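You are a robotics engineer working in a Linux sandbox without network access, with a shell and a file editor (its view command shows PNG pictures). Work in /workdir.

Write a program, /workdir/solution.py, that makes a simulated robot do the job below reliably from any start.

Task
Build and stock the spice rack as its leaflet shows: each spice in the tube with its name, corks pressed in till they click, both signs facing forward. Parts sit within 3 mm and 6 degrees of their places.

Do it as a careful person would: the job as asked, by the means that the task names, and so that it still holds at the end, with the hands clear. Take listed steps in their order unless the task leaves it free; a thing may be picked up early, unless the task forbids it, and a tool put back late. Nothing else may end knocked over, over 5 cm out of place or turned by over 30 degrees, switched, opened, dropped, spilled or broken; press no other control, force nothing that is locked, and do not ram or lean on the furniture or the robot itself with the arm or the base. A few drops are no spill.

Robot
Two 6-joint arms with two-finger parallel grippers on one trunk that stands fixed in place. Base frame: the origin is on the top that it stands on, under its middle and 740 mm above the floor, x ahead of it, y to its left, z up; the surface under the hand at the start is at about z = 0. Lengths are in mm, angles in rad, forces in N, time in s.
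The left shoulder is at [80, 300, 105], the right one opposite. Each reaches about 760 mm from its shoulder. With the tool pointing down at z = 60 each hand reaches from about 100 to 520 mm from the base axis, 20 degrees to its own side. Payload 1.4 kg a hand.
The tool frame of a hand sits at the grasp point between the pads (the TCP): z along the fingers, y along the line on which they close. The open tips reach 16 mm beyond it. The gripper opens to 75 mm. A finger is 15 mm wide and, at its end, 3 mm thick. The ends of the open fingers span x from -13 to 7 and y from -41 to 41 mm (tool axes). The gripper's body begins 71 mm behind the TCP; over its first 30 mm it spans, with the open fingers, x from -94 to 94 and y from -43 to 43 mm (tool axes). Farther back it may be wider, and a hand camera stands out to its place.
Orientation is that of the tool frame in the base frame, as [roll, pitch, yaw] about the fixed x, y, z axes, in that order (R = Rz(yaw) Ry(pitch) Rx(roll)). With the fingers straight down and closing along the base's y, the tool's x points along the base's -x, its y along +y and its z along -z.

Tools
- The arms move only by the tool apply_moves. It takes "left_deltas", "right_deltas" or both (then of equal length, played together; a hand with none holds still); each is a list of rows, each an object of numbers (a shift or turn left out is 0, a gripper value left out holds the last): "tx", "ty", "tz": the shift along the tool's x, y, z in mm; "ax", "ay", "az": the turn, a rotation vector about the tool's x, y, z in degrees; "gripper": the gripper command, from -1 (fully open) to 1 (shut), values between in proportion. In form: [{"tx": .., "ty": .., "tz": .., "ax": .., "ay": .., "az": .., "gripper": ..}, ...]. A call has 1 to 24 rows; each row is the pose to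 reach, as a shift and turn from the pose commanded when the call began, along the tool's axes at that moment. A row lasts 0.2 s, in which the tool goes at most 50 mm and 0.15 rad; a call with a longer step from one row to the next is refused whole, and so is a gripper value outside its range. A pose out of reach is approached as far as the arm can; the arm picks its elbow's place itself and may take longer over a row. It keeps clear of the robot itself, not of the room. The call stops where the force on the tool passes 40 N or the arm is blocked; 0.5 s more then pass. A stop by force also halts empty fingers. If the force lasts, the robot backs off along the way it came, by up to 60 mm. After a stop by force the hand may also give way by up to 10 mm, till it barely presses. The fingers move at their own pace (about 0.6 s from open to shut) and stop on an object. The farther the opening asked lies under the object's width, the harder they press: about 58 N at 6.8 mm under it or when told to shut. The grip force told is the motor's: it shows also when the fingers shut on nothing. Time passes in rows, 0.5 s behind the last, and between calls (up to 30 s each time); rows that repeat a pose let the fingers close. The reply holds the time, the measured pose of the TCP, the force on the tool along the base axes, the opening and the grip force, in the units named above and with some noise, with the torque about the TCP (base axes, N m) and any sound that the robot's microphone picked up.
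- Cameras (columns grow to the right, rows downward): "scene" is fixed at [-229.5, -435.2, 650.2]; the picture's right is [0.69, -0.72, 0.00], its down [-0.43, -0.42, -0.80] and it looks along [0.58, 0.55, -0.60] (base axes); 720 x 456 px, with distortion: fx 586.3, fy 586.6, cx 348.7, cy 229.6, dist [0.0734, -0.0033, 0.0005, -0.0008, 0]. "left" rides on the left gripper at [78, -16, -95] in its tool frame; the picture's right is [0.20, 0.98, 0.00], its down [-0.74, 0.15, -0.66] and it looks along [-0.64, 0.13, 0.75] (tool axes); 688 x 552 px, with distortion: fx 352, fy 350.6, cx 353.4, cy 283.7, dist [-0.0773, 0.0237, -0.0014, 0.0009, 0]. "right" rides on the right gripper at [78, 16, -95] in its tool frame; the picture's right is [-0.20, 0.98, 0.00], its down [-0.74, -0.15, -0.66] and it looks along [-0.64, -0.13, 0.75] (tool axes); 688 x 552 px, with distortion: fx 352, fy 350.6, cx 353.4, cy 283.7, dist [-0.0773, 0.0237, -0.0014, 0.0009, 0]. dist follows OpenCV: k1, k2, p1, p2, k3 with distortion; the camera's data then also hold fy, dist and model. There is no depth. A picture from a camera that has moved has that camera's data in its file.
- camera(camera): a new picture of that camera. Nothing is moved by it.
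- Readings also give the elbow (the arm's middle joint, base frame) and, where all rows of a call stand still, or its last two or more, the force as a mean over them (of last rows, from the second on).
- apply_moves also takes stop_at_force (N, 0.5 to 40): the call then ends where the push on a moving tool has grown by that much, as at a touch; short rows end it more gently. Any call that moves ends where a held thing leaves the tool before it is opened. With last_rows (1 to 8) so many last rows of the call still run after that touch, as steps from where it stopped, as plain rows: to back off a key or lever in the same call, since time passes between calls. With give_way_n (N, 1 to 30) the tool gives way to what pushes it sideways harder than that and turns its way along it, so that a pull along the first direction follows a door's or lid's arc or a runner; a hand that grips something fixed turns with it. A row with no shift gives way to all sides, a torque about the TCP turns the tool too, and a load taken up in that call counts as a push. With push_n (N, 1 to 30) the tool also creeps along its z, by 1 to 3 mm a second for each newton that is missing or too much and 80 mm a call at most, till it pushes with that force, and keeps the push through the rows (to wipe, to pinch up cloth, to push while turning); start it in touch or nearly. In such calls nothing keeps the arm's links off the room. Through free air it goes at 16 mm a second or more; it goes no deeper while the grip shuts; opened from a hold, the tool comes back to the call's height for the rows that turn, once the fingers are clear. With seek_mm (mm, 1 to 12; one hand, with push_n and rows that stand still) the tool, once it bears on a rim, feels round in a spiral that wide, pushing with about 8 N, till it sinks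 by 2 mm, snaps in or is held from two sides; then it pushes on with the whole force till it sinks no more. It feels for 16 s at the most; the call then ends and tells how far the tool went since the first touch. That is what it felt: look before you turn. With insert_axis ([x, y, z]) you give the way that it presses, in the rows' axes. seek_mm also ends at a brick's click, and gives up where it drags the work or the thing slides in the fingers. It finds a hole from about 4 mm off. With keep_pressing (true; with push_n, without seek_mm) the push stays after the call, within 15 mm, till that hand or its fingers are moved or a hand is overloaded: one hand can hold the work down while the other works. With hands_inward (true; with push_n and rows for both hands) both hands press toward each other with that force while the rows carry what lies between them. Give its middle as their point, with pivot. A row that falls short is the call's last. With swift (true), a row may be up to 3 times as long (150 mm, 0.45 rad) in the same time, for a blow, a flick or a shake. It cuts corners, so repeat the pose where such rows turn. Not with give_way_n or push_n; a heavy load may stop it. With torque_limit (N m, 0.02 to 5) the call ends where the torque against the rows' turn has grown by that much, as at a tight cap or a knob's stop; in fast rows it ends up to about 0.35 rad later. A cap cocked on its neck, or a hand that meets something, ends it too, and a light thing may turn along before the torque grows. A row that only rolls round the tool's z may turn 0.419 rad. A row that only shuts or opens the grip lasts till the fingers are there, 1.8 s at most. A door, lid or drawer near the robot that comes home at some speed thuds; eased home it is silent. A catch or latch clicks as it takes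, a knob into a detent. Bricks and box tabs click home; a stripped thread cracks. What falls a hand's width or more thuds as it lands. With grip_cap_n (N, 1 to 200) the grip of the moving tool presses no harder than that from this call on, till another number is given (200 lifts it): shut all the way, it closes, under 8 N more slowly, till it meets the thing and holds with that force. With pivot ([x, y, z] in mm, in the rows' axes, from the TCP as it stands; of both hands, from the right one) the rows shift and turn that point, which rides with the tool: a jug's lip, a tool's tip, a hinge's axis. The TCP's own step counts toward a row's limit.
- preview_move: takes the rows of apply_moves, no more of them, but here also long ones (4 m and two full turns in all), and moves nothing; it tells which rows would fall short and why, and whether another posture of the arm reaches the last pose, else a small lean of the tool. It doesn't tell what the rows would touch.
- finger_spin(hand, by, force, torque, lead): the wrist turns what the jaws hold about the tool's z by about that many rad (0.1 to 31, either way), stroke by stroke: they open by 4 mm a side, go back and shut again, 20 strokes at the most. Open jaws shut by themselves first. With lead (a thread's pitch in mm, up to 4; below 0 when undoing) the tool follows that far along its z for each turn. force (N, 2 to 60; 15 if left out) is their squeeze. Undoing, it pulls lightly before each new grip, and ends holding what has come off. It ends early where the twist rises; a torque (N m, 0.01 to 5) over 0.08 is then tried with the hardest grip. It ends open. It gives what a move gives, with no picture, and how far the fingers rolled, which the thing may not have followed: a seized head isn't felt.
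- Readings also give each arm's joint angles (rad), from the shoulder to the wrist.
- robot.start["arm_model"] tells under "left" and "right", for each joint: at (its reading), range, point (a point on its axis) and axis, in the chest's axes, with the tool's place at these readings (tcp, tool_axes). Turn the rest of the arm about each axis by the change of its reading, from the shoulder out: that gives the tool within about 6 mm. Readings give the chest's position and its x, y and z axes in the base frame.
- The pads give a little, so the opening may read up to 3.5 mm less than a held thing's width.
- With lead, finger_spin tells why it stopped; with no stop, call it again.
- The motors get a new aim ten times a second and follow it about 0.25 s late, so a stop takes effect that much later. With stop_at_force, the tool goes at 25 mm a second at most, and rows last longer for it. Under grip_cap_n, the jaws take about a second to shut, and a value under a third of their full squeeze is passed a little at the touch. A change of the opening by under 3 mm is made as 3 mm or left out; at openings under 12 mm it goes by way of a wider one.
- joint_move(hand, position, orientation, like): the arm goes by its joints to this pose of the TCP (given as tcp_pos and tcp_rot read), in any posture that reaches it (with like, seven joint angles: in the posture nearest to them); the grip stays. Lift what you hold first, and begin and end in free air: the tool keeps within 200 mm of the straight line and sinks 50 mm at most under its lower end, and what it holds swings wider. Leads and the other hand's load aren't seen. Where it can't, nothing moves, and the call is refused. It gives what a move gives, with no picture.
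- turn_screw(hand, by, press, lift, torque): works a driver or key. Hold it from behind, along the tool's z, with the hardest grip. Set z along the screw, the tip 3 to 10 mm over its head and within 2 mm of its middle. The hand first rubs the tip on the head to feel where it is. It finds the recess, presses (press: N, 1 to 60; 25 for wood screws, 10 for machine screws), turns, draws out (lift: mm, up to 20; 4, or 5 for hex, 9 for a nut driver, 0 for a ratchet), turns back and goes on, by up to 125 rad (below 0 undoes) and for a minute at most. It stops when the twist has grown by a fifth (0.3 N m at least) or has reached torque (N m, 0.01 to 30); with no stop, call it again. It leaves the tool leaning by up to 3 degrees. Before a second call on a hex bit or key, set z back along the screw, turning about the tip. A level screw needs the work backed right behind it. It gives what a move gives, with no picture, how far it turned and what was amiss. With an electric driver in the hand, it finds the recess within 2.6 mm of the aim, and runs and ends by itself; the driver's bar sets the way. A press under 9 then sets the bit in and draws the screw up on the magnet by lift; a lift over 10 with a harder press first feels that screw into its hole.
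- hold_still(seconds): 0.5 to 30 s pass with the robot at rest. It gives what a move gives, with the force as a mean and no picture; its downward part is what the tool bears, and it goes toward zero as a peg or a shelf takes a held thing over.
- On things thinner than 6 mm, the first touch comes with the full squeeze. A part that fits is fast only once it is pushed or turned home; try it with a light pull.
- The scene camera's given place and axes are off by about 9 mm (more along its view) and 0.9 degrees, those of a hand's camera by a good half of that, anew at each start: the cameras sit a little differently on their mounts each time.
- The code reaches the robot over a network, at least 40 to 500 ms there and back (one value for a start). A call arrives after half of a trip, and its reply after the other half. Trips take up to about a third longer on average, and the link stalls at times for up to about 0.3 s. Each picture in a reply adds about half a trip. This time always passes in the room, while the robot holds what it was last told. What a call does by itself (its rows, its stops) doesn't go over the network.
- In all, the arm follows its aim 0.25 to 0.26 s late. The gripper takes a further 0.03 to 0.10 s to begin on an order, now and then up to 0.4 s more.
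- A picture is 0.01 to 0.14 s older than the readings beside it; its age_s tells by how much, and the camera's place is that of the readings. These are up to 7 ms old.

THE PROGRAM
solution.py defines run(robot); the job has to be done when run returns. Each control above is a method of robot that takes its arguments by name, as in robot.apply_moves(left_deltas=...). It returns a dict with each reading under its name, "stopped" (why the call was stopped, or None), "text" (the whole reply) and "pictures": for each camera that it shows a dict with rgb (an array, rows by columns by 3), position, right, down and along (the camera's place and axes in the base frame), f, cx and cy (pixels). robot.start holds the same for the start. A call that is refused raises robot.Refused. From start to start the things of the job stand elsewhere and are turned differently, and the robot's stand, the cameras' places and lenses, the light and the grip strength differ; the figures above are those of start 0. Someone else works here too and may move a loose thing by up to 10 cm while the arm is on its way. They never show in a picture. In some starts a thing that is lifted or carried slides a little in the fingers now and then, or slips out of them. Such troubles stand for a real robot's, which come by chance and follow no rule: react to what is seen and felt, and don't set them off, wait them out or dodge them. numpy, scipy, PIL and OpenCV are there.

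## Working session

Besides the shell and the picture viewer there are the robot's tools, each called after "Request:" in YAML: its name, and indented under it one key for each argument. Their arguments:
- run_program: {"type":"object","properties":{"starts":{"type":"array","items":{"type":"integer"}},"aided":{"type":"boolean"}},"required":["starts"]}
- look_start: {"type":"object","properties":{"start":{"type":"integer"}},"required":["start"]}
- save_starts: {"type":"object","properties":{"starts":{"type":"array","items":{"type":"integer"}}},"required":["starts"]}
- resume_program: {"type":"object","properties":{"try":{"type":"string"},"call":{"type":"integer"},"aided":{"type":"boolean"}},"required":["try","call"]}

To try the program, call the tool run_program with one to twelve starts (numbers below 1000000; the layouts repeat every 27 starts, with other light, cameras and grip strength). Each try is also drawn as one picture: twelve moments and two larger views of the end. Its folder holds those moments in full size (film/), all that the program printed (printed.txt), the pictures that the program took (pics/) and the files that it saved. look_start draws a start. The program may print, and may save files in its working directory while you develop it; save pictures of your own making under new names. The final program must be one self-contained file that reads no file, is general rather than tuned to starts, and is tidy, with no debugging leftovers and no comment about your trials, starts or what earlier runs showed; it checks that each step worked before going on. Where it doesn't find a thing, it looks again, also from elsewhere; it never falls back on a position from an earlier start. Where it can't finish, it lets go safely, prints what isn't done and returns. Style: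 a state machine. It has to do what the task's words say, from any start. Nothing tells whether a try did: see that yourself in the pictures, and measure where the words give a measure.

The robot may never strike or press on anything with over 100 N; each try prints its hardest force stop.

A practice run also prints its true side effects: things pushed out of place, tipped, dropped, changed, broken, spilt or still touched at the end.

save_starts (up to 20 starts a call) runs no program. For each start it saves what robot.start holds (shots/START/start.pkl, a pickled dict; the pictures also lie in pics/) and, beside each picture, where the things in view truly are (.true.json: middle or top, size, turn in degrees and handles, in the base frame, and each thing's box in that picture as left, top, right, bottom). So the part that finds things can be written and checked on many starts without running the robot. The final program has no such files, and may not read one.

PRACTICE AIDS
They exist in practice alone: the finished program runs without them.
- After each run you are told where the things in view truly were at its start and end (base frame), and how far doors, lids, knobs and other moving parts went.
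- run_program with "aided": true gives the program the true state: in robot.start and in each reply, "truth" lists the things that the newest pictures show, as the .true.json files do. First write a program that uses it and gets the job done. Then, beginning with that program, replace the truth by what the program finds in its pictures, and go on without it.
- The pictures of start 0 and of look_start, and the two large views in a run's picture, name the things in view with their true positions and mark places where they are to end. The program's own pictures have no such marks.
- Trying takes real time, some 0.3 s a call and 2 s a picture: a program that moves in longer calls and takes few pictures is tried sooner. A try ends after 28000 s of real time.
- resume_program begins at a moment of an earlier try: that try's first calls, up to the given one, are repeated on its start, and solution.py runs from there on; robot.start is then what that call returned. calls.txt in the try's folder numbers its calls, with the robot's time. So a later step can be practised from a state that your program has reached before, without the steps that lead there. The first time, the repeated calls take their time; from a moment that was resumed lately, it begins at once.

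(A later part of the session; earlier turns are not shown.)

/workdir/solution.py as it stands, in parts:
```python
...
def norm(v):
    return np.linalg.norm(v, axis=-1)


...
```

Request:
run_program:
  starts: [299,326,344,305,306,307,308,309,310,311,312,313]

```text
start 299: the program ran to its end; ended at 2172 s after 642 calls; force stops 0; side effects: none; picture: runs/047_start299/film.png
truly, at the start (base frame, mm): rack base middle [398.0, 189.0, 11.0], turned -75.0 degrees; top rail middle [238.0, 64.0, 6.0], turned -95.0 degrees; rack upright middle [374.0, 1.0, 42.0], turned -87.0 degrees; rack upright middle [377.0, -55.0, 42.0], turned -87.0 degrees; red-labelled tube middle [261.0, 277.0, 53.0], turned -27.0 degrees; long cinnamon bark middle [427.0, 349.0, 45.0], turned -90.0 degrees; blue-labelled tube middle [458.0, 455.0, 53.0], turned -74.0 degrees; vanilla pod bundle middle [337.0, 349.0, 47.0], turned -90.0 degrees; green-labelled tube middle [167.0, 316.0, 53.0], turned 1.0 degrees; lemongrass stalk middle [247.0, 349.0, 47.0], turned -90.0 degrees; header sign middle [450.0, -24.0, 90.0], turned -87.0 degrees; price sign middle [309.0, -30.0, 23.0], turned -87.0 degrees; cork stopper middle [357.0, -184.0, 13.0], turned 97.0 degrees; burr spindle middle [465.0, -250.0, 64.0], turned -90.0 degrees; iron bridge middle [410.0, -215.0, 27.0], turned -90.0 degrees; walnut mill box middle [402.0, -410.0, 67.0], turned -90.0 degrees
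truly, at the end (base frame, mm): rack base middle [397.0, 189.0, 11.0], turned -75.0 degrees; top rail middle [398.0, 188.0, 76.0], turned -75.0 degrees; rack upright middle [375.0, 276.0, 46.0], turned -75.0 degrees; rack upright middle [421.0, 101.0, 46.0], turned -75.0 degrees; red-labelled tube middle [384.0, 239.0, 63.0], turned -57.0 degrees; long cinnamon bark middle [385.0, 239.0, 54.0], turned -106.0 degrees; blue-labelled tube middle [397.0, 188.0, 63.0], turned -105.0 degrees; vanilla pod bundle middle [397.0, 188.0, 56.0], turned -120.0 degrees; green-labelled tube middle [410.0, 139.0, 63.0], turned -104.0 degrees; lemongrass stalk middle [409.0, 140.0, 56.0], turned -165.0 degrees; header sign middle [433.0, 197.0, 95.0], turned -75.0 degrees; price sign middle [363.0, 181.0, 28.0], turned -76.0 degrees; cork stopper middle [397.0, 188.0, 117.0], turned -94.0 degrees; cork stopper middle [384.0, 239.0, 117.0], turned 128.0 degrees; cork stopper middle [410.0, 139.0, 117.0], turned 160.0 degrees; filling stand middle [337.0, 380.0, 9.0], turned -90.0 degrees
left upright: in place
right upright: in place
top rail: in place
red tube: in place
blue tube: in place
green tube: in place
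cinnamon: in place
vanilla: in place
lemongrass: in place
REACH: the cork of the red tube isn't where it was
cork of the red tube: found
cork of the blue tube: in place
cork of the green tube: in place
GRASP: the fingers missed the cork of the red tube
cork of the red tube: found
cork of the red tube: in place
price sign: in place
header sign: in place
The spice rack is built and stocked.

start 326: the program ran to its end; ended at 2044 s after 651 calls; force stops 0; side effects: none; picture: runs/047_start326/film.png
truly, at the start (base frame, mm): rack base middle [398.0, 189.0, 11.0], turned -75.0 degrees; top rail middle [238.0, 64.0, 6.0], turned -95.0 degrees; rack upright middle [374.0, 1.0, 42.0], turned -87.0 degrees; rack upright middle [377.0, -55.0, 42.0], turned -87.0 degrees; red-labelled tube middle [261.0, 277.0, 53.0], turned -27.0 degrees; long cinnamon bark middle [427.0, 349.0, 45.0], turned -90.0 degrees; blue-labelled tube middle [458.0, 455.0, 53.0], turned -74.0 degrees; vanilla pod bundle middle [337.0, 349.0, 47.0], turned -90.0 degrees; green-labelled tube middle [167.0, 316.0, 53.0], turned 1.0 degrees; lemongrass stalk middle [247.0, 349.0, 47.0], turned -90.0 degrees; header sign middle [450.0, -24.0, 90.0], turned -87.0 degrees; price sign middle [309.0, -30.0, 23.0], turned -87.0 degrees; cork stopper middle [139.0, -160.0, 13.0], turned 161.0 degrees; cork stopper middle [357.0, -184.0, 13.0], turned 97.0 degrees; cork stopper middle [120.0, 145.0, 13.0], turned 175.0 degrees; burr spindle middle [465.0, -250.0, 64.0], turned -90.0 degrees
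truly, at the end (base frame, mm): rack base middle [397.0, 189.0, 11.0], turned -75.0 degrees; top rail middle [398.0, 188.0, 76.0], turned -75.0 degrees; rack upright middle [375.0, 276.0, 46.0], turned -75.0 degrees; rack upright middle [421.0, 102.0, 46.0], turned -75.0 degrees; red-labelled tube middle [384.0, 238.0, 63.0], turned -60.0 degrees; long cinnamon bark middle [385.0, 239.0, 54.0], turned -105.0 degrees; blue-labelled tube middle [397.0, 188.0, 63.0], turned -102.0 degrees; vanilla pod bundle middle [397.0, 189.0, 56.0], turned -118.0 degrees; green-labelled tube middle [411.0, 139.0, 63.0], turned -105.0 degrees; lemongrass stalk middle [410.0, 139.0, 56.0], turned -166.0 degrees; header sign middle [433.0, 197.0, 95.0], turned -75.0 degrees; price sign middle [363.0, 181.0, 28.0], turned -75.0 degrees; cork stopper middle [411.0, 139.0, 117.0], turned -148.0 degrees; cork stopper middle [384.0, 238.0, 117.0], turned 81.0 degrees; cork stopper middle [397.0, 188.0, 117.0], turned 162.0 degrees; filling stand middle [337.0, 380.0, 9.0], turned -90.0 degrees
left upright: in place
right upright: in place
top rail: in place
red tube: in place
blue tube: in place
green tube: in place
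cinnamon: in place
vanilla: in place
lemongrass: in place
REACH: the cork of the red tube isn't where it was
cork of the red tube: found
cork of the blue tube: in place
REACH: the cork of the green tube isn't where it was
cork of the green tube: found
cork of the red tube: in place
cork of the green tube: in place
price sign: in place
header sign: in place
The spice rack is built and stocked.

start 344: the program ran to its end; ended at 1938 s after 583 calls; force stops 0; side effects: none; picture: runs/047_start344/film.png
truly, at the start (base frame, mm): rack base middle [377.0, 279.0, 11.0], turned -86.0 degrees; top rail middle [250.0, 290.0, 6.0], turned -96.0 degrees; rack upright middle [365.0, 106.0, 42.0], turned -97.0 degrees; rack upright middle [358.0, 51.0, 42.0], turned -97.0 degrees; red-labelled tube middle [365.0, 560.0, 53.0], turned 8.0 degrees; long cinnamon bark middle [427.0, 449.0, 45.0], turned -90.0 degrees; blue-labelled tube middle [139.0, 495.0, 53.0], turned -12.0 degrees; vanilla pod bundle middle [337.0, 449.0, 47.0], turned -90.0 degrees; green-labelled tube middle [175.0, 435.0, 53.0], turned 106.0 degrees; lemongrass stalk middle [247.0, 449.0, 47.0], turned -90.0 degrees; header sign middle [435.0, 69.0, 90.0], turned -97.0 degrees; price sign middle [295.0, 87.0, 23.0], turned -97.0 degrees; cork stopper middle [353.0, -46.0, 13.0], turned -149.0 degrees; cork stopper middle [544.0, 1.0, 13.0], turned -1.0 degrees; cork stopper middle [130.0, 190.0, 13.0], turned -52.0 degrees; walnut mill box middle [402.0, -310.0, 67.0], turned -90.0 degrees
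truly, at the end (base frame, mm): rack base middle [377.0, 279.0, 11.0], turned -86.0 degrees; top rail middle [376.0, 279.0, 76.0], turned 94.0 degrees; rack upright middle [383.0, 189.0, 46.0], turned -86.0 degrees; rack upright middle [370.0, 369.0, 46.0], turned -86.0 degrees; red-labelled tube middle [373.0, 330.0, 63.0], turned -32.0 degrees; long cinnamon bark middle [375.0, 330.0, 54.0], turned -119.0 degrees; blue-labelled tube middle [377.0, 278.0, 63.0], turned -98.0 degrees; vanilla pod bundle middle [377.0, 279.0, 56.0], turned -116.0 degrees; green-labelled tube middle [380.0, 227.0, 63.0], turned 5.0 degrees; lemongrass stalk middle [381.0, 227.0, 56.0], turned -145.0 degrees; header sign middle [413.0, 282.0, 95.0], turned -86.0 degrees; price sign middle [342.0, 276.0, 28.0], turned -86.0 degrees; cork stopper middle [377.0, 278.0, 117.0], turned 139.0 degrees; cork stopper middle [380.0, 227.0, 117.0], turned -70.0 degrees; cork stopper middle [373.0, 330.0, 117.0], turned -32.0 degrees; filling stand middle [337.0, 480.0, 9.0], turned -90.0 degrees
cork of the green tube: found
left upright: in place
right upright: in place
top rail: in place
red tube: in place
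blue tube: in place
green tube: in place
cinnamon: in place
vanilla: in place
lemongrass: in place
cork of the red tube: in place
cork of the blue tube: in place
cork of the green tube: in place
price sign: in place
header sign: in place
The spice rack is built and stocked.

start 305: the program ran to its end; ended at 1735 s after 537 calls; force stops 0; side effects: none; picture: runs/047_start305/film.png
truly, at the start (base frame, mm): rack base middle [407.0, 84.0, 11.0], turned -100.0 degrees; top rail middle [191.0, 137.0, 6.0], turned -11.0 degrees; rack upright middle [277.0, -109.0, 42.0], turned -88.0 degrees; rack upright middle [279.0, -165.0, 42.0], turned -88.0 degrees; red-labelled tube middle [337.0, 309.0, 58.0], turned -90.0 degrees; long cinnamon bark middle [427.0, 249.0, 45.0], turned -90.0 degrees; blue-labelled tube middle [269.0, 363.0, 53.0], turned 112.0 degrees; vanilla pod bundle middle [337.0, 249.0, 47.0], turned -90.0 degrees; green-labelled tube middle [386.0, 361.0, 53.0], turned 57.0 degrees; lemongrass stalk middle [247.0, 249.0, 47.0], turned -90.0 degrees; header sign middle [352.0, -135.0, 90.0], turned -88.0 degrees; price sign middle [211.0, -139.0, 23.0], turned -88.0 degrees; cork stopper middle [212.0, -15.0, 13.0], turned 6.0 degrees; cork stopper middle [128.0, 7.0, 13.0], turned -119.0 degrees; cork stopper middle [296.0, -15.0, 13.0], turned -58.0 degrees; iron bridge middle [410.0, -315.0, 27.0], turned -90.0 degrees
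truly, at the end (base frame, mm): rack base middle [407.0, 84.0, 11.0], turned -100.0 degrees; top rail middle [407.0, 84.0, 76.0], turned 79.0 degrees; rack upright middle [424.0, 173.0, 46.0], turned -100.0 degrees; rack upright middle [391.0, -4.0, 46.0], turned -101.0 degrees; red-labelled tube middle [416.0, 136.0, 63.0], turned -115.0 degrees; long cinnamon bark middle [417.0, 136.0, 54.0], turned -116.0 degrees; blue-labelled tube middle [407.0, 85.0, 63.0], turned 57.0 degrees; vanilla pod bundle middle [407.0, 84.0, 56.0], turned -100.0 degrees; green-labelled tube middle [397.0, 33.0, 63.0], turned 2.0 degrees; lemongrass stalk middle [397.0, 34.0, 56.0], turned -145.0 degrees; header sign middle [443.0, 77.0, 95.0], turned -100.0 degrees; price sign middle [374.0, 91.0, 28.0], turned -100.0 degrees; cork stopper middle [407.0, 85.0, 117.0], turned -5.0 degrees; cork stopper middle [416.0, 136.0, 117.0], turned -84.0 degrees; cork stopper middle [397.0, 33.0, 117.0], turned -53.0 degrees; napkin middle [128.0, 517.0, 17.0], its own corners [[145.0, 559.0, 1.0], [205.0, 531.0, 13.0], [173.0, 482.0, 10.0], [17.0, 543.0, 1.0]], 30% lying open
left upright: in place
right upright: in place
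top rail: in place
red tube: in place
blue tube: in place
green tube: in place
cinnamon: in place
vanilla: in place
lemongrass: in place
cork of the red tube: in place
cork of the blue tube: in place
cork of the green tube: in place
price sign: in place
header sign: in place
The spice rack is built and stocked.

start 306: the program ran to its end; ended at 1728 s after 574 calls; force stops 0; side effects: none; picture: runs/047_start306/film.png
truly, at the start (base frame, mm): rack base middle [369.0, 267.0, 11.0], turned -110.0 degrees; top rail middle [172.0, 273.0, 6.0], turned 76.0 degrees; rack upright middle [377.0, 93.0, 42.0], turned -90.0 degrees; rack upright middle [377.0, 37.0, 42.0], turned -90.0 degrees; red-labelled tube middle [141.0, 440.0, 53.0], turned 54.0 degrees; long cinnamon bark middle [427.0, 449.0, 45.0], turned -90.0 degrees; blue-labelled tube middle [150.0, 555.0, 53.0], turned 76.0 degrees; vanilla pod bundle middle [337.0, 449.0, 47.0], turned -90.0 degrees; green-labelled tube middle [519.0, 503.0, 53.0], turned 178.0 degrees; lemongrass stalk middle [247.0, 449.0, 47.0], turned -90.0 degrees; header sign middle [451.0, 65.0, 90.0], turned -90.0 degrees; price sign middle [310.0, 65.0, 23.0], turned -90.0 degrees; cork stopper middle [160.0, -84.0, 13.0], turned -132.0 degrees; cork stopper middle [181.0, 51.0, 13.0], turned -75.0 degrees; cork stopper middle [249.0, -9.0, 13.0], turned 178.0 degrees; walnut mill box middle [402.0, -310.0, 67.0], turned -90.0 degrees
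truly, at the end (base frame, mm): rack base middle [369.0, 267.0, 11.0], turned -110.0 degrees; top rail middle [369.0, 267.0, 76.0], turned 70.0 degrees; rack upright middle [338.0, 182.0, 46.0], turned -110.0 degrees; rack upright middle [399.0, 352.0, 46.0], turned -110.0 degrees; red-labelled tube middle [385.0, 315.0, 63.0], turned -52.0 degrees; long cinnamon bark middle [385.0, 315.0, 54.0], turned -110.0 degrees; blue-labelled tube middle [368.0, 267.0, 63.0], turned -3.0 degrees; vanilla pod bundle middle [367.0, 267.0, 56.0], turned -124.0 degrees; green-labelled tube middle [350.0, 218.0, 63.0], turned 144.0 degrees; lemongrass stalk middle [349.0, 218.0, 56.0], turned -155.0 degrees; header sign middle [403.0, 255.0, 95.0], turned -110.0 degrees; price sign middle [336.0, 279.0, 28.0], turned -110.0 degrees; cork stopper middle [385.0, 316.0, 117.0], turned 29.0 degrees; cork stopper middle [350.0, 218.0, 117.0], turned -80.0 degrees; cork stopper middle [368.0, 267.0, 117.0], turned -68.0 degrees; filling stand middle [337.0, 480.0, 9.0], turned -90.0 degrees
left upright: in place
right upright: in place
GRASP: the left arm didn't get through: it fell short
top rail: in place
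red tube: in place
blue tube: in place
green tube: in place
cinnamon: in place
vanilla: in place
lemongrass: in place
cork of the red tube: in place
cork of the blue tube: in place
cork of the green tube: in place
price sign: in place
header sign: in place
The spice rack is built and stocked.

start 307: the program ran to its end; ended at 1694 s after 566 calls; force stops 0; side effects: none; picture: runs/047_start307/film.png
truly, at the start (base frame, mm): rack base middle [398.0, 195.0, 11.0], turned -97.0 degrees; top rail middle [188.0, 112.0, 6.0], turned -7.0 degrees; rack upright middle [316.0, 14.0, 42.0], turned -87.0 degrees; rack upright middle [319.0, -42.0, 42.0], turned -87.0 degrees; red-labelled tube middle [172.0, 372.0, 53.0], turned -43.0 degrees; long cinnamon bark middle [427.0, 349.0, 45.0], turned -90.0 degrees; blue-labelled tube middle [132.0, 442.0, 53.0], turned 105.0 degrees; vanilla pod bundle middle [337.0, 349.0, 47.0], turned -90.0 degrees; green-labelled tube middle [162.0, 297.0, 53.0], turned -148.0 degrees; lemongrass stalk middle [247.0, 349.0, 47.0], turned -90.0 degrees; header sign middle [392.0, -10.0, 90.0], turned -87.0 degrees; price sign middle [251.0, -18.0, 23.0], turned -87.0 degrees; cork stopper middle [466.0, -19.0, 13.0], turned 123.0 degrees; cork stopper middle [273.0, 270.0, 13.0], turned 114.0 degrees; cork stopper middle [183.0, -48.0, 13.0], turned -69.0 degrees; burr spindle middle [465.0, -250.0, 64.0], turned -90.0 degrees
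truly, at the end (base frame, mm): rack base middle [398.0, 195.0, 11.0], turned -97.0 degrees; top rail middle [397.0, 196.0, 76.0], turned 83.0 degrees; rack upright middle [387.0, 106.0, 46.0], turned -97.0 degrees; rack upright middle [408.0, 284.0, 46.0], turned -97.0 degrees; red-labelled tube middle [403.0, 246.0, 63.0], turned -124.0 degrees; long cinnamon bark middle [403.0, 247.0, 54.0], turned -97.0 degrees; blue-labelled tube middle [397.0, 195.0, 63.0], turned -24.0 degrees; vanilla pod bundle middle [397.0, 197.0, 56.0], turned -129.0 degrees; green-labelled tube middle [391.0, 144.0, 63.0], turned 101.0 degrees; lemongrass stalk middle [392.0, 146.0, 56.0], turned -157.0 degrees; header sign middle [434.0, 192.0, 95.0], turned -97.0 degrees; price sign middle [363.0, 198.0, 28.0], turned -97.0 degrees; cork stopper middle [391.0, 144.0, 117.0], turned 147.0 degrees; cork stopper middle [397.0, 195.0, 117.0], turned 32.0 degrees; cork stopper middle [403.0, 246.0, 117.0], turned -16.0 degrees; napkin middle [128.0, 617.0, 17.0], its own corners [[145.0, 659.0, 1.0], [205.0, 631.0, 13.0], [173.0, 582.0, 10.0], [17.0, 643.0, 1.0]], 30% lying open
cork of the green tube: found
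left upright: in place
right upright: in place
top rail: in place
red tube: in place
blue tube: in place
GRASP: the right arm didn't get through: it fell short
green tube: in place
cinnamon: in place
vanilla: in place
lemongrass: in place
cork of the red tube: in place
cork of the blue tube: in place
cork of the green tube: in place
price sign: in place
header sign: in place
The spice rack is built and stocked.

start 308: the program ran to its end; ended at 1997 s after 588 calls; force stops 0; side effects: none; picture: runs/047_start308/film.png
truly, at the start (base frame, mm): rack base middle [415.0, 267.0, 11.0], turned -94.0 degrees; top rail middle [287.0, 293.0, 6.0], turned -88.0 degrees; rack upright middle [361.0, 93.0, 42.0], turned -89.0 degrees; rack upright middle [362.0, 37.0, 42.0], turned -89.0 degrees; red-labelled tube middle [503.0, 556.0, 53.0], turned -6.0 degrees; long cinnamon bark middle [427.0, 449.0, 45.0], turned -90.0 degrees; vanilla pod bundle middle [337.0, 449.0, 47.0], turned -90.0 degrees; green-labelled tube middle [221.0, 364.0, 53.0], turned 92.0 degrees; lemongrass stalk middle [247.0, 449.0, 47.0], turned -90.0 degrees; header sign middle [435.0, 67.0, 90.0], turned -89.0 degrees; price sign middle [294.0, 64.0, 23.0], turned -89.0 degrees; cork stopper middle [222.0, 28.0, 13.0], turned -83.0 degrees; cork stopper middle [110.0, -22.0, 13.0], turned -31.0 degrees; cork stopper middle [206.0, 209.0, 13.0], turned 18.0 degrees; walnut mill box middle [402.0, -310.0, 67.0], turned -90.0 degrees; napkin middle [128.0, 717.0, 17.0], its own corners [[145.0, 759.0, 1.0], [205.0, 731.0, 13.0], [173.0, 682.0, 10.0], [17.0, 743.0, 1.0]], 30% lying open
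truly, at the end (base frame, mm): rack base middle [415.0, 266.0, 11.0], turned -94.0 degrees; top rail middle [415.0, 266.0, 76.0], turned 86.0 degrees; rack upright middle [408.0, 176.0, 46.0], turned -94.0 degrees; rack upright middle [421.0, 356.0, 46.0], turned -94.0 degrees; red-labelled tube middle [419.0, 318.0, 63.0], turned -27.0 degrees; long cinnamon bark middle [418.0, 317.0, 54.0], turned -110.0 degrees; blue-labelled tube middle [416.0, 266.0, 63.0], turned 83.0 degrees; vanilla pod bundle middle [414.0, 266.0, 56.0], turned -125.0 degrees; green-labelled tube middle [412.0, 215.0, 63.0], turned 30.0 degrees; lemongrass stalk middle [412.0, 214.0, 56.0], turned -153.0 degrees; header sign middle [451.0, 264.0, 95.0], turned -94.0 degrees; price sign middle [381.0, 269.0, 28.0], turned -94.0 degrees; cork stopper middle [412.0, 215.0, 117.0], turned -87.0 degrees; cork stopper middle [419.0, 318.0, 117.0], turned 54.0 degrees; cork stopper middle [416.0, 266.0, 117.0], turned -1.0 degrees; filling stand middle [337.0, 480.0, 9.0], turned -90.0 degrees
left upright: in place
right upright: in place
top rail: in place
red tube: in place
blue tube: in place
green tube: in place
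cinnamon: in place
vanilla: in place
lemongrass: in place
cork of the red tube: in place
cork of the blue tube: in place
cork of the green tube: in place
price sign: in place
header sign: in place
The spice rack is built and stocked.

start 309: the program ran to its end; ended at 1896 s after 598 calls; force stops 0; side effects: none; picture: runs/047_start309/film.png
truly, at the start (base frame, mm): rack base middle [384.0, 72.0, 11.0], turned -92.0 degrees; top rail middle [251.0, 81.0, 6.0], turned -86.0 degrees; rack upright middle [332.0, -103.0, 42.0], turned -101.0 degrees; rack upright middle [321.0, -157.0, 42.0], turned -101.0 degrees; red-labelled tube middle [275.0, 364.0, 53.0], turned 173.0 degrees; long cinnamon bark middle [417.0, 238.0, 45.0], turned -92.0 degrees; blue-labelled tube middle [119.0, 164.0, 53.0], turned 117.0 degrees; vanilla pod bundle middle [327.0, 241.0, 47.0], turned -92.0 degrees; green-labelled tube middle [181.0, 145.0, 53.0], turned -138.0 degrees; lemongrass stalk middle [237.0, 244.0, 47.0], turned -92.0 degrees; header sign middle [399.0, -145.0, 90.0], turned -101.0 degrees; price sign middle [261.0, -117.0, 23.0], turned -101.0 degrees; cork stopper middle [178.0, -89.0, 13.0], turned -26.0 degrees; cork stopper middle [153.0, 39.0, 13.0], turned -115.0 degrees; cork stopper middle [169.0, -178.0, 13.0], turned -7.0 degrees; iron bridge middle [410.0, -315.0, 27.0], turned -90.0 degrees
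truly, at the end (base frame, mm): rack base middle [384.0, 72.0, 11.0], turned -92.0 degrees; top rail middle [385.0, 72.0, 76.0], turned -92.0 degrees; rack upright middle [387.0, 162.0, 46.0], turned -92.0 degrees; rack upright middle [382.0, -17.0, 46.0], turned -92.0 degrees; red-labelled tube middle [386.0, 125.0, 63.0], turned 127.0 degrees; long cinnamon bark middle [386.0, 125.0, 54.0], turned -122.0 degrees; blue-labelled tube middle [384.0, 73.0, 63.0], turned -154.0 degrees; vanilla pod bundle middle [384.0, 74.0, 56.0], turned -106.0 degrees; green-labelled tube middle [382.0, 21.0, 63.0], turned -170.0 degrees; lemongrass stalk middle [383.0, 21.0, 56.0], turned -152.0 degrees; header sign middle [421.0, 72.0, 95.0], turned -92.0 degrees; price sign middle [349.0, 73.0, 28.0], turned -92.0 degrees; cork stopper middle [386.0, 125.0, 117.0], turned 2.0 degrees; cork stopper middle [382.0, 21.0, 117.0], turned -101.0 degrees; cork stopper middle [384.0, 73.0, 117.0], turned 7.0 degrees; napkin middle [128.0, 517.0, 17.0], its own corners [[145.0, 559.0, 1.0], [205.0, 531.0, 13.0], [173.0, 482.0, 10.0], [17.0, 543.0, 1.0]], 30% lying open
left upright: in place
right upright: in place
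top rail: in place
red tube: in place
blue tube: in place
green tube: in place
cinnamon: in place
vanilla: in place
lemongrass: in place
cork of the red tube: in place
cork of the blue tube: in place
cork of the green tube: in place
price sign: in place
header sign: in place
The spice rack is built and stocked.

start 310: the program ran to its end; ended at 1938 s after 610 calls; force stops 0; side effects: none; picture: runs/047_start310/film.png
truly, at the start (base frame, mm): rack base middle [353.0, 95.0, 11.0], turned -93.0 degrees; top rail middle [254.0, 84.0, 6.0], turned -93.0 degrees; rack upright middle [338.0, -113.0, 42.0], turned -86.0 degrees; rack upright middle [342.0, -169.0, 42.0], turned -86.0 degrees; red-labelled tube middle [144.0, 130.0, 53.0], turned 102.0 degrees; long cinnamon bark middle [430.0, 265.0, 45.0], turned -92.0 degrees; blue-labelled tube middle [439.0, 84.0, 53.0], turned -100.0 degrees; vanilla pod bundle middle [340.0, 268.0, 47.0], turned -92.0 degrees; green-labelled tube middle [149.0, 216.0, 53.0], turned -38.0 degrees; lemongrass stalk middle [250.0, 272.0, 47.0], turned -92.0 degrees; header sign middle [413.0, -136.0, 90.0], turned -86.0 degrees; price sign middle [273.0, -146.0, 23.0], turned -86.0 degrees; cork stopper middle [149.0, -151.0, 13.0], turned 142.0 degrees; cork stopper middle [168.0, -53.0, 13.0], turned 17.0 degrees; cork stopper middle [175.0, 39.0, 13.0], turned 43.0 degrees; iron bridge middle [410.0, -315.0, 27.0], turned -90.0 degrees
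truly, at the end (base frame, mm): rack base middle [353.0, 95.0, 11.0], turned -93.0 degrees; top rail middle [352.0, 96.0, 76.0], turned -93.0 degrees; rack upright middle [357.0, 185.0, 46.0], turned -93.0 degrees; rack upright middle [348.0, 6.0, 46.0], turned -93.0 degrees; red-labelled tube middle [355.0, 147.0, 63.0], turned 98.0 degrees; long cinnamon bark middle [356.0, 147.0, 54.0], turned -124.0 degrees; blue-labelled tube middle [352.0, 96.0, 63.0], turned -117.0 degrees; vanilla pod bundle middle [352.0, 97.0, 56.0], turned -122.0 degrees; green-labelled tube middle [349.0, 43.0, 63.0], turned -74.0 degrees; lemongrass stalk middle [350.0, 44.0, 56.0], turned -166.0 degrees; header sign middle [389.0, 93.0, 95.0], turned -93.0 degrees; price sign middle [318.0, 97.0, 28.0], turned -92.0 degrees; cork stopper middle [352.0, 96.0, 117.0], turned 154.0 degrees; cork stopper middle [355.0, 147.0, 117.0], turned 29.0 degrees; cork stopper middle [349.0, 43.0, 117.0], turned 55.0 degrees; catch drawer middle [265.0, -375.0, 20.0], turned -90.0 degrees
left upright: in place
right upright: in place
top rail: in place
red tube: in place
blue tube: in place
green tube: in place
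cinnamon: in place
vanilla: in place
lemongrass: in place
cork of the red tube: in place
cork of the blue tube: in place
cork of the green tube: in place
price sign: in place
header sign: in place
The spice rack is built and stocked.

start 311: the program ran to its end; ended at 1830 s after 585 calls; force stops 0; side effects: none; picture: runs/047_start311/film.png
truly, at the start (base frame, mm): rack base middle [388.0, 279.0, 11.0], turned -91.0 degrees; top rail middle [260.0, 263.0, 6.0], turned -70.0 degrees; rack upright middle [377.0, 93.0, 42.0], turned -90.0 degrees; rack upright middle [377.0, 37.0, 42.0], turned -90.0 degrees; long cinnamon bark middle [416.0, 439.0, 45.0], turned -92.0 degrees; blue-labelled tube middle [456.0, 561.0, 53.0], turned -114.0 degrees; vanilla pod bundle middle [326.0, 442.0, 47.0], turned -92.0 degrees; green-labelled tube middle [337.0, 564.0, 53.0], turned -92.0 degrees; lemongrass stalk middle [236.0, 444.0, 47.0], turned -92.0 degrees; header sign middle [451.0, 65.0, 90.0], turned -90.0 degrees; price sign middle [310.0, 65.0, 23.0], turned -90.0 degrees; cork stopper middle [139.0, 146.0, 13.0], turned 176.0 degrees; cork stopper middle [211.0, -60.0, 13.0], turned 136.0 degrees; cork stopper middle [109.0, 34.0, 13.0], turned 32.0 degrees; walnut mill box middle [402.0, -310.0, 67.0], turned -90.0 degrees; napkin middle [128.0, 717.0, 17.0], its own corners [[145.0, 759.0, 1.0], [205.0, 731.0, 13.0], [173.0, 682.0, 10.0], [17.0, 743.0, 1.0]], 30% lying open
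truly, at the end (base frame, mm): rack base middle [387.0, 278.0, 11.0], turned -91.0 degrees; top rail middle [387.0, 279.0, 76.0], turned -91.0 degrees; rack upright middle [386.0, 188.0, 46.0], turned -91.0 degrees; rack upright middle [389.0, 369.0, 46.0], turned -91.0 degrees; red-labelled tube middle [389.0, 331.0, 63.0], turned 128.0 degrees; long cinnamon bark middle [394.0, 329.0, 54.0], turned -112.0 degrees; blue-labelled tube middle [387.0, 278.0, 63.0], turned -142.0 degrees; vanilla pod bundle middle [386.0, 278.0, 56.0], turned -121.0 degrees; green-labelled tube middle [387.0, 227.0, 63.0], turned -153.0 degrees; lemongrass stalk middle [387.0, 225.0, 56.0], turned -151.0 degrees; header sign middle [424.0, 277.0, 95.0], turned -91.0 degrees; price sign middle [352.0, 278.0, 28.0], turned -91.0 degrees; cork stopper middle [387.0, 227.0, 117.0], turned -110.0 degrees; cork stopper middle [389.0, 331.0, 117.0], turned -149.0 degrees; cork stopper middle [387.0, 278.0, 117.0], turned 65.0 degrees; filling stand middle [327.0, 473.0, 9.0], turned -92.0 degrees
left upright: in place
right upright: in place
top rail: in place
red tube: in place
blue tube: in place
green tube: in place
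cinnamon: in place
vanilla: in place
lemongrass: in place
cork of the red tube: in place
REACH: the cork of the blue tube isn't where it was
cork of the blue tube: found
cork of the green tube: in place
cork of the blue tube: in place
price sign: in place
header sign: in place
The spice rack is built and stocked.

start 312: the program ran to its end; ended at 1888 s after 573 calls; force stops 0; side effects: none; picture: runs/047_start312/film.png
truly, at the start (base frame, mm): rack base middle [370.0, 62.0, 11.0], turned -88.0 degrees; top rail middle [156.0, 48.0, 6.0], turned -94.0 degrees; rack upright middle [377.0, -107.0, 42.0], turned -90.0 degrees; rack upright middle [377.0, -163.0, 42.0], turned -90.0 degrees; red-labelled tube middle [229.0, 60.0, 53.0], turned -91.0 degrees; long cinnamon bark middle [376.0, 233.0, 45.0], turned -91.0 degrees; blue-labelled tube middle [469.0, 37.0, 53.0], turned 54.0 degrees; vanilla pod bundle middle [286.0, 234.0, 47.0], turned -91.0 degrees; green-labelled tube middle [450.0, 267.0, 53.0], turned 1.0 degrees; lemongrass stalk middle [197.0, 234.0, 47.0], turned -91.0 degrees; header sign middle [451.0, -135.0, 90.0], turned -90.0 degrees; price sign middle [310.0, -135.0, 23.0], turned -90.0 degrees; cork stopper middle [209.0, -124.0, 13.0], turned 26.0 degrees; cork stopper middle [280.0, -23.0, 13.0], turned 168.0 degrees; cork stopper middle [195.0, -257.0, 13.0], turned 19.0 degrees; iron bridge middle [410.0, -315.0, 27.0], turned -90.0 degrees
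truly, at the end (base frame, mm): rack base middle [369.0, 62.0, 11.0], turned -88.0 degrees; top rail middle [370.0, 62.0, 76.0], turned -88.0 degrees; rack upright middle [365.0, 152.0, 46.0], turned -87.0 degrees; rack upright middle [373.0, -28.0, 46.0], turned -87.0 degrees; red-labelled tube middle [367.0, 114.0, 63.0], turned -59.0 degrees; long cinnamon bark middle [368.0, 115.0, 54.0], turned -102.0 degrees; blue-labelled tube middle [369.0, 62.0, 63.0], turned 27.0 degrees; vanilla pod bundle middle [369.0, 63.0, 56.0], turned -118.0 degrees; green-labelled tube middle [371.0, 10.0, 63.0], turned -40.0 degrees; lemongrass stalk middle [372.0, 11.0, 56.0], turned -101.0 degrees; header sign middle [406.0, 62.0, 95.0], turned -88.0 degrees; price sign middle [335.0, 60.0, 28.0], turned -88.0 degrees; cork stopper middle [369.0, 62.0, 117.0], turned 44.0 degrees; cork stopper middle [371.0, 10.0, 117.0], turned -173.0 degrees; cork stopper middle [367.0, 114.0, 117.0], turned 55.0 degrees; napkin middle [128.0, 517.0, 17.0], its own corners [[145.0, 559.0, 1.0], [205.0, 531.0, 13.0], [173.0, 482.0, 10.0], [17.0, 543.0, 1.0]], 30% lying open
left upright: in place
right upright: in place
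top rail: in place
red tube: in place
blue tube: in place
green tube: in place
cinnamon: in place
vanilla: in place
lemongrass: in place
cork of the red tube: in place
cork of the blue tube: in place
cork of the green tube: in place
price sign: in place
header sign: in place
The spice rack is built and stocked.

start 313: the program ran to its end; ended at 1635 s after 568 calls; force stops 0; side effects: none; picture: runs/047_start313/film.png
truly, at the start (base frame, mm): rack base middle [358.0, 416.0, 11.0], turned -93.0 degrees; top rail middle [130.0, 438.0, 6.0], turned 170.0 degrees; rack upright middle [327.0, 187.0, 42.0], turned -90.0 degrees; red-labelled tube middle [214.0, 709.0, 53.0], turned -53.0 degrees; long cinnamon bark middle [377.0, 599.0, 45.0], turned -90.0 degrees; blue-labelled tube middle [120.0, 609.0, 53.0], turned 42.0 degrees; vanilla pod bundle middle [287.0, 599.0, 47.0], turned -90.0 degrees; green-labelled tube middle [125.0, 673.0, 53.0], turned -178.0 degrees; lemongrass stalk middle [197.0, 599.0, 47.0], turned -90.0 degrees; header sign middle [401.0, 215.0, 90.0], turned -90.0 degrees; price sign middle [260.0, 215.0, 23.0], turned -90.0 degrees; cork stopper middle [174.0, 213.0, 13.0], turned 47.0 degrees; cork stopper middle [116.0, 100.0, 13.0], turned 14.0 degrees; cork stopper middle [132.0, 349.0, 13.0], turned 50.0 degrees; ring burr middle [397.0, -295.0, 10.0], turned -55.0 degrees; steel crank middle [317.0, -331.0, 9.0], turned -90.0 degrees
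truly, at the end (base frame, mm): rack base middle [358.0, 415.0, 11.0], turned -93.0 degrees; top rail middle [358.0, 416.0, 76.0], turned -93.0 degrees; rack upright middle [353.0, 325.0, 46.0], turned -93.0 degrees; rack upright middle [363.0, 505.0, 46.0], turned -93.0 degrees; red-labelled tube middle [362.0, 467.0, 63.0], turned -103.0 degrees; long cinnamon bark middle [362.0, 467.0, 54.0], turned -109.0 degrees; blue-labelled tube middle [358.0, 415.0, 63.0], turned -6.0 degrees; vanilla pod bundle middle [358.0, 413.0, 56.0], turned -123.0 degrees; green-labelled tube middle [355.0, 363.0, 63.0], turned 118.0 degrees; lemongrass stalk middle [356.0, 363.0, 56.0], turned -139.0 degrees; header sign middle [395.0, 414.0, 95.0], turned -93.0 degrees; price sign middle [323.0, 416.0, 28.0], turned -93.0 degrees; cork stopper middle [355.0, 363.0, 117.0], turned -116.0 degrees; cork stopper middle [358.0, 415.0, 117.0], turned -153.0 degrees; cork stopper middle [362.0, 467.0, 117.0], turned -29.0 degrees; filling stand middle [287.0, 630.0, 9.0], turned -90.0 degrees
left upright: in place
right upright: in place
top rail: in place
red tube: in place
blue tube: in place
green tube: in place
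cinnamon: in place
vanilla: in place
lemongrass: in place
GRASP: the left arm didn't get through: it fell short
RECOVER: the left arm didn't get through: it fell short
cork of the red tube: in place
cork of the blue tube: in place
GRASP: the cork of the green tube isn't where it was
cork of the green tube: found
cork of the green tube: in place
price sign: in place
header sign: in place
The spice rack is built and stocked.
```

```bash
cd /workdir; cmp solution.py tools/sol_047.py && echo same; cat > /tmp/meas.py <<'E'
import numpy as np
# base(x,y,deg), rail, uprights, tubes, spices, header, price, corks (matched by nearest)
R={
299:((397,189,-75),(398,188),[(375,276),(421,101)],[(384,239),(397,188),(410,139)],[(385,239),(397,188),(409,140)],(433,197),(363,181)),
326:((397,189,-75),(398,188),[(375,276),(421,102)],[(384,238),(397,188),(411,139)],[(385,239),(397,189),(410,139)],(433,197),(363,181)),
344:((377,279,-86),(376,279),[(370,369),(383,189)],[(373,330),(377,278),(380,227)],[(375,330),(377,279),(381,227)],(413,282),(342,276)),
305:((407,84,-100),(407,84),[(424,173),(391,-4)],[(416,136),(407,85),(397,33)],[(417,136),(407,84),(397,34)],(443,77),(374,91)),
306:((369,267,-110),(369,267),[(399,352),(338,182)],[(385,315),(368,267),(350,218)],[(385,315),(367,267),(349,218)],(403,255),(336,279)),
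307:((398,195,-97),(397,196),[(408,284),(387,106)],[(403,246),(397,195),(391,144)],[(403,247),(397,197),(392,146)],(434,192),(363,198)),
308:((415,266,-94),(415,266),[(421,356),(408,176)],[(419,318),(416,266),(412,215)],[(418,317),(414,266),(412,214)],(451,264),(381,269)),
309:((384,72,-92),(385,72),[(387,162),(382,-17)],[(386,125),(384,73),(382,21)],[(386,125),(384,74),(383,21)],(421,72),(349,73)),
310:((353,95,-93),(352,96),[(357,185),(348,6)],[(355,147),(352,96),(349,43)],[(356,147),(352,97),(350,44)],(389,93),(318,97)),
311:((387,278,-91),(387,279),[(389,369),(386,188)],[(389,331),(387,278),(387,227)],[(394,329),(386,278),(387,225)],(424,277),(352,278)),
312:((369,62,-88),(370,62),[(365,152),(373,-28)],[(367,114),(369,62),(371,10)],[(368,115),(369,63),(372,11)],(406,62),(335,60)),
313:((358,415,-93),(358,416),[(363,505),(353,325)],[(362,467),(358,415),(355,363)],[(362,467),(358,413),(356,363)],(395,414),(323,416))}
for s,(b,rail,up,tu,sp,h,p) in R.items():
    a=np.radians(b[2]);x=np.array([np.cos(a),np.sin(a)]);y=np.array([-x[1],x[0]]);o=np.array(b[:2])
    d=lambda q,u,v:np.linalg.norm(q-(o+u*x+v*y))
    print(s,'rail %.1f'%d(rail,0,0),'up %.1f'%max(d(up[0],-90,0),d(up[1],90,0)),'tube %.1f'%max(d(t,u,0) for t,u in zip(tu,(-52,0,52))),
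      'spice',[round(float(np.linalg.norm(np.subtract(q,t))),1) for q,t in zip(sp,tu)],'header %.1f price %.1f'%(d(h,0,35),d(p,0,-35)))
E
python /tmp/meas.py; grep -n -i "open(\|pickle\|truth\|debug\|start [0-9]\|trial" solution.py | head
```

```text
same
299 rail 1.4 up 1.3 tube 1.0 spice [1.0, 0.0, 1.4] header 2.4 price 1.1
326 rail 1.4 up 1.3 tube 1.3 spice [1.4, 1.0, 1.0] header 2.4 price 1.1
344 rail 1.0 up 0.8 tube 1.0 spice [2.0, 1.0, 1.0] header 1.2 price 0.6
305 rail 0.0 up 1.4 tube 1.0 spice [1.0, 1.0, 1.0] header 1.8 price 1.7
306 rail 0.0 up 0.9 tube 2.0 spice [0.0, 1.0, 1.0] header 1.1 price 0.1
307 rail 1.4 up 1.0 tube 1.5 spice [1.0, 2.0, 2.2] header 1.8 price 1.3
308 rail 0.0 up 0.8 tube 1.1 spice [1.4, 2.0, 1.0] header 1.2 price 1.1
309 rail 1.0 up 1.5 tube 1.0 spice [0.0, 1.0, 1.0] header 2.4 price 0.2
310 rail 1.4 up 0.9 tube 1.4 spice [1.0, 1.0, 1.4] header 1.1 price 0.2
311 rail 1.0 up 1.1 tube 1.5 spice [5.4, 1.0, 2.0] header 2.0 price 0.6
312 rail 1.0 up 0.9 tube 0.2 spice [1.4, 1.0, 1.4] header 2.4 price 1.3
313 rail 1.0 up 0.3 tube 1.3 spice [0.0, 2.0, 1.0] header 2.2 price 0.8
```

View /workdir/runs/047_start311/film.png

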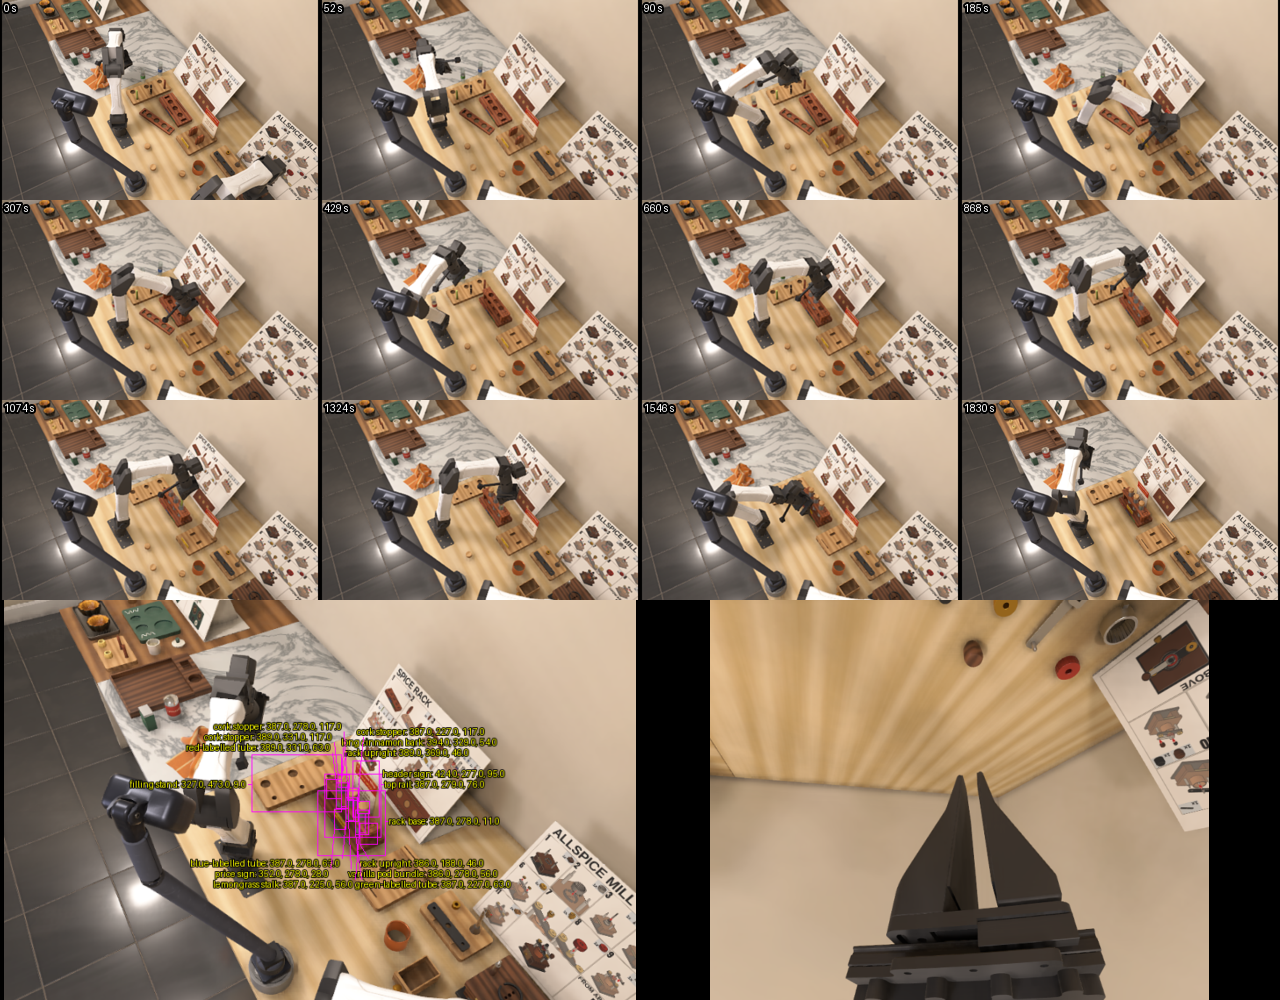

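View /workdir/runs/047_start299/film.png

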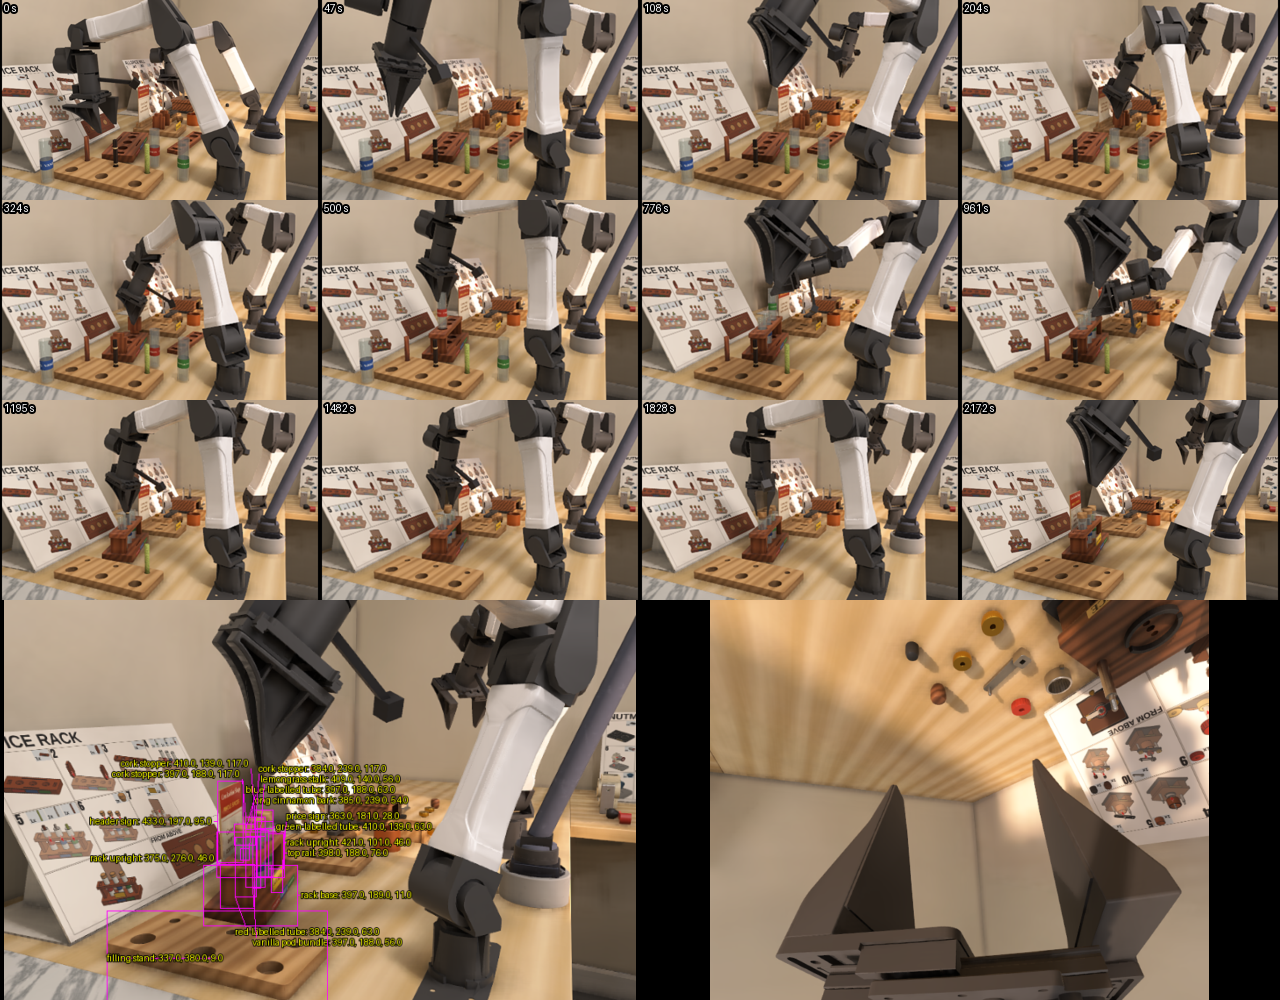

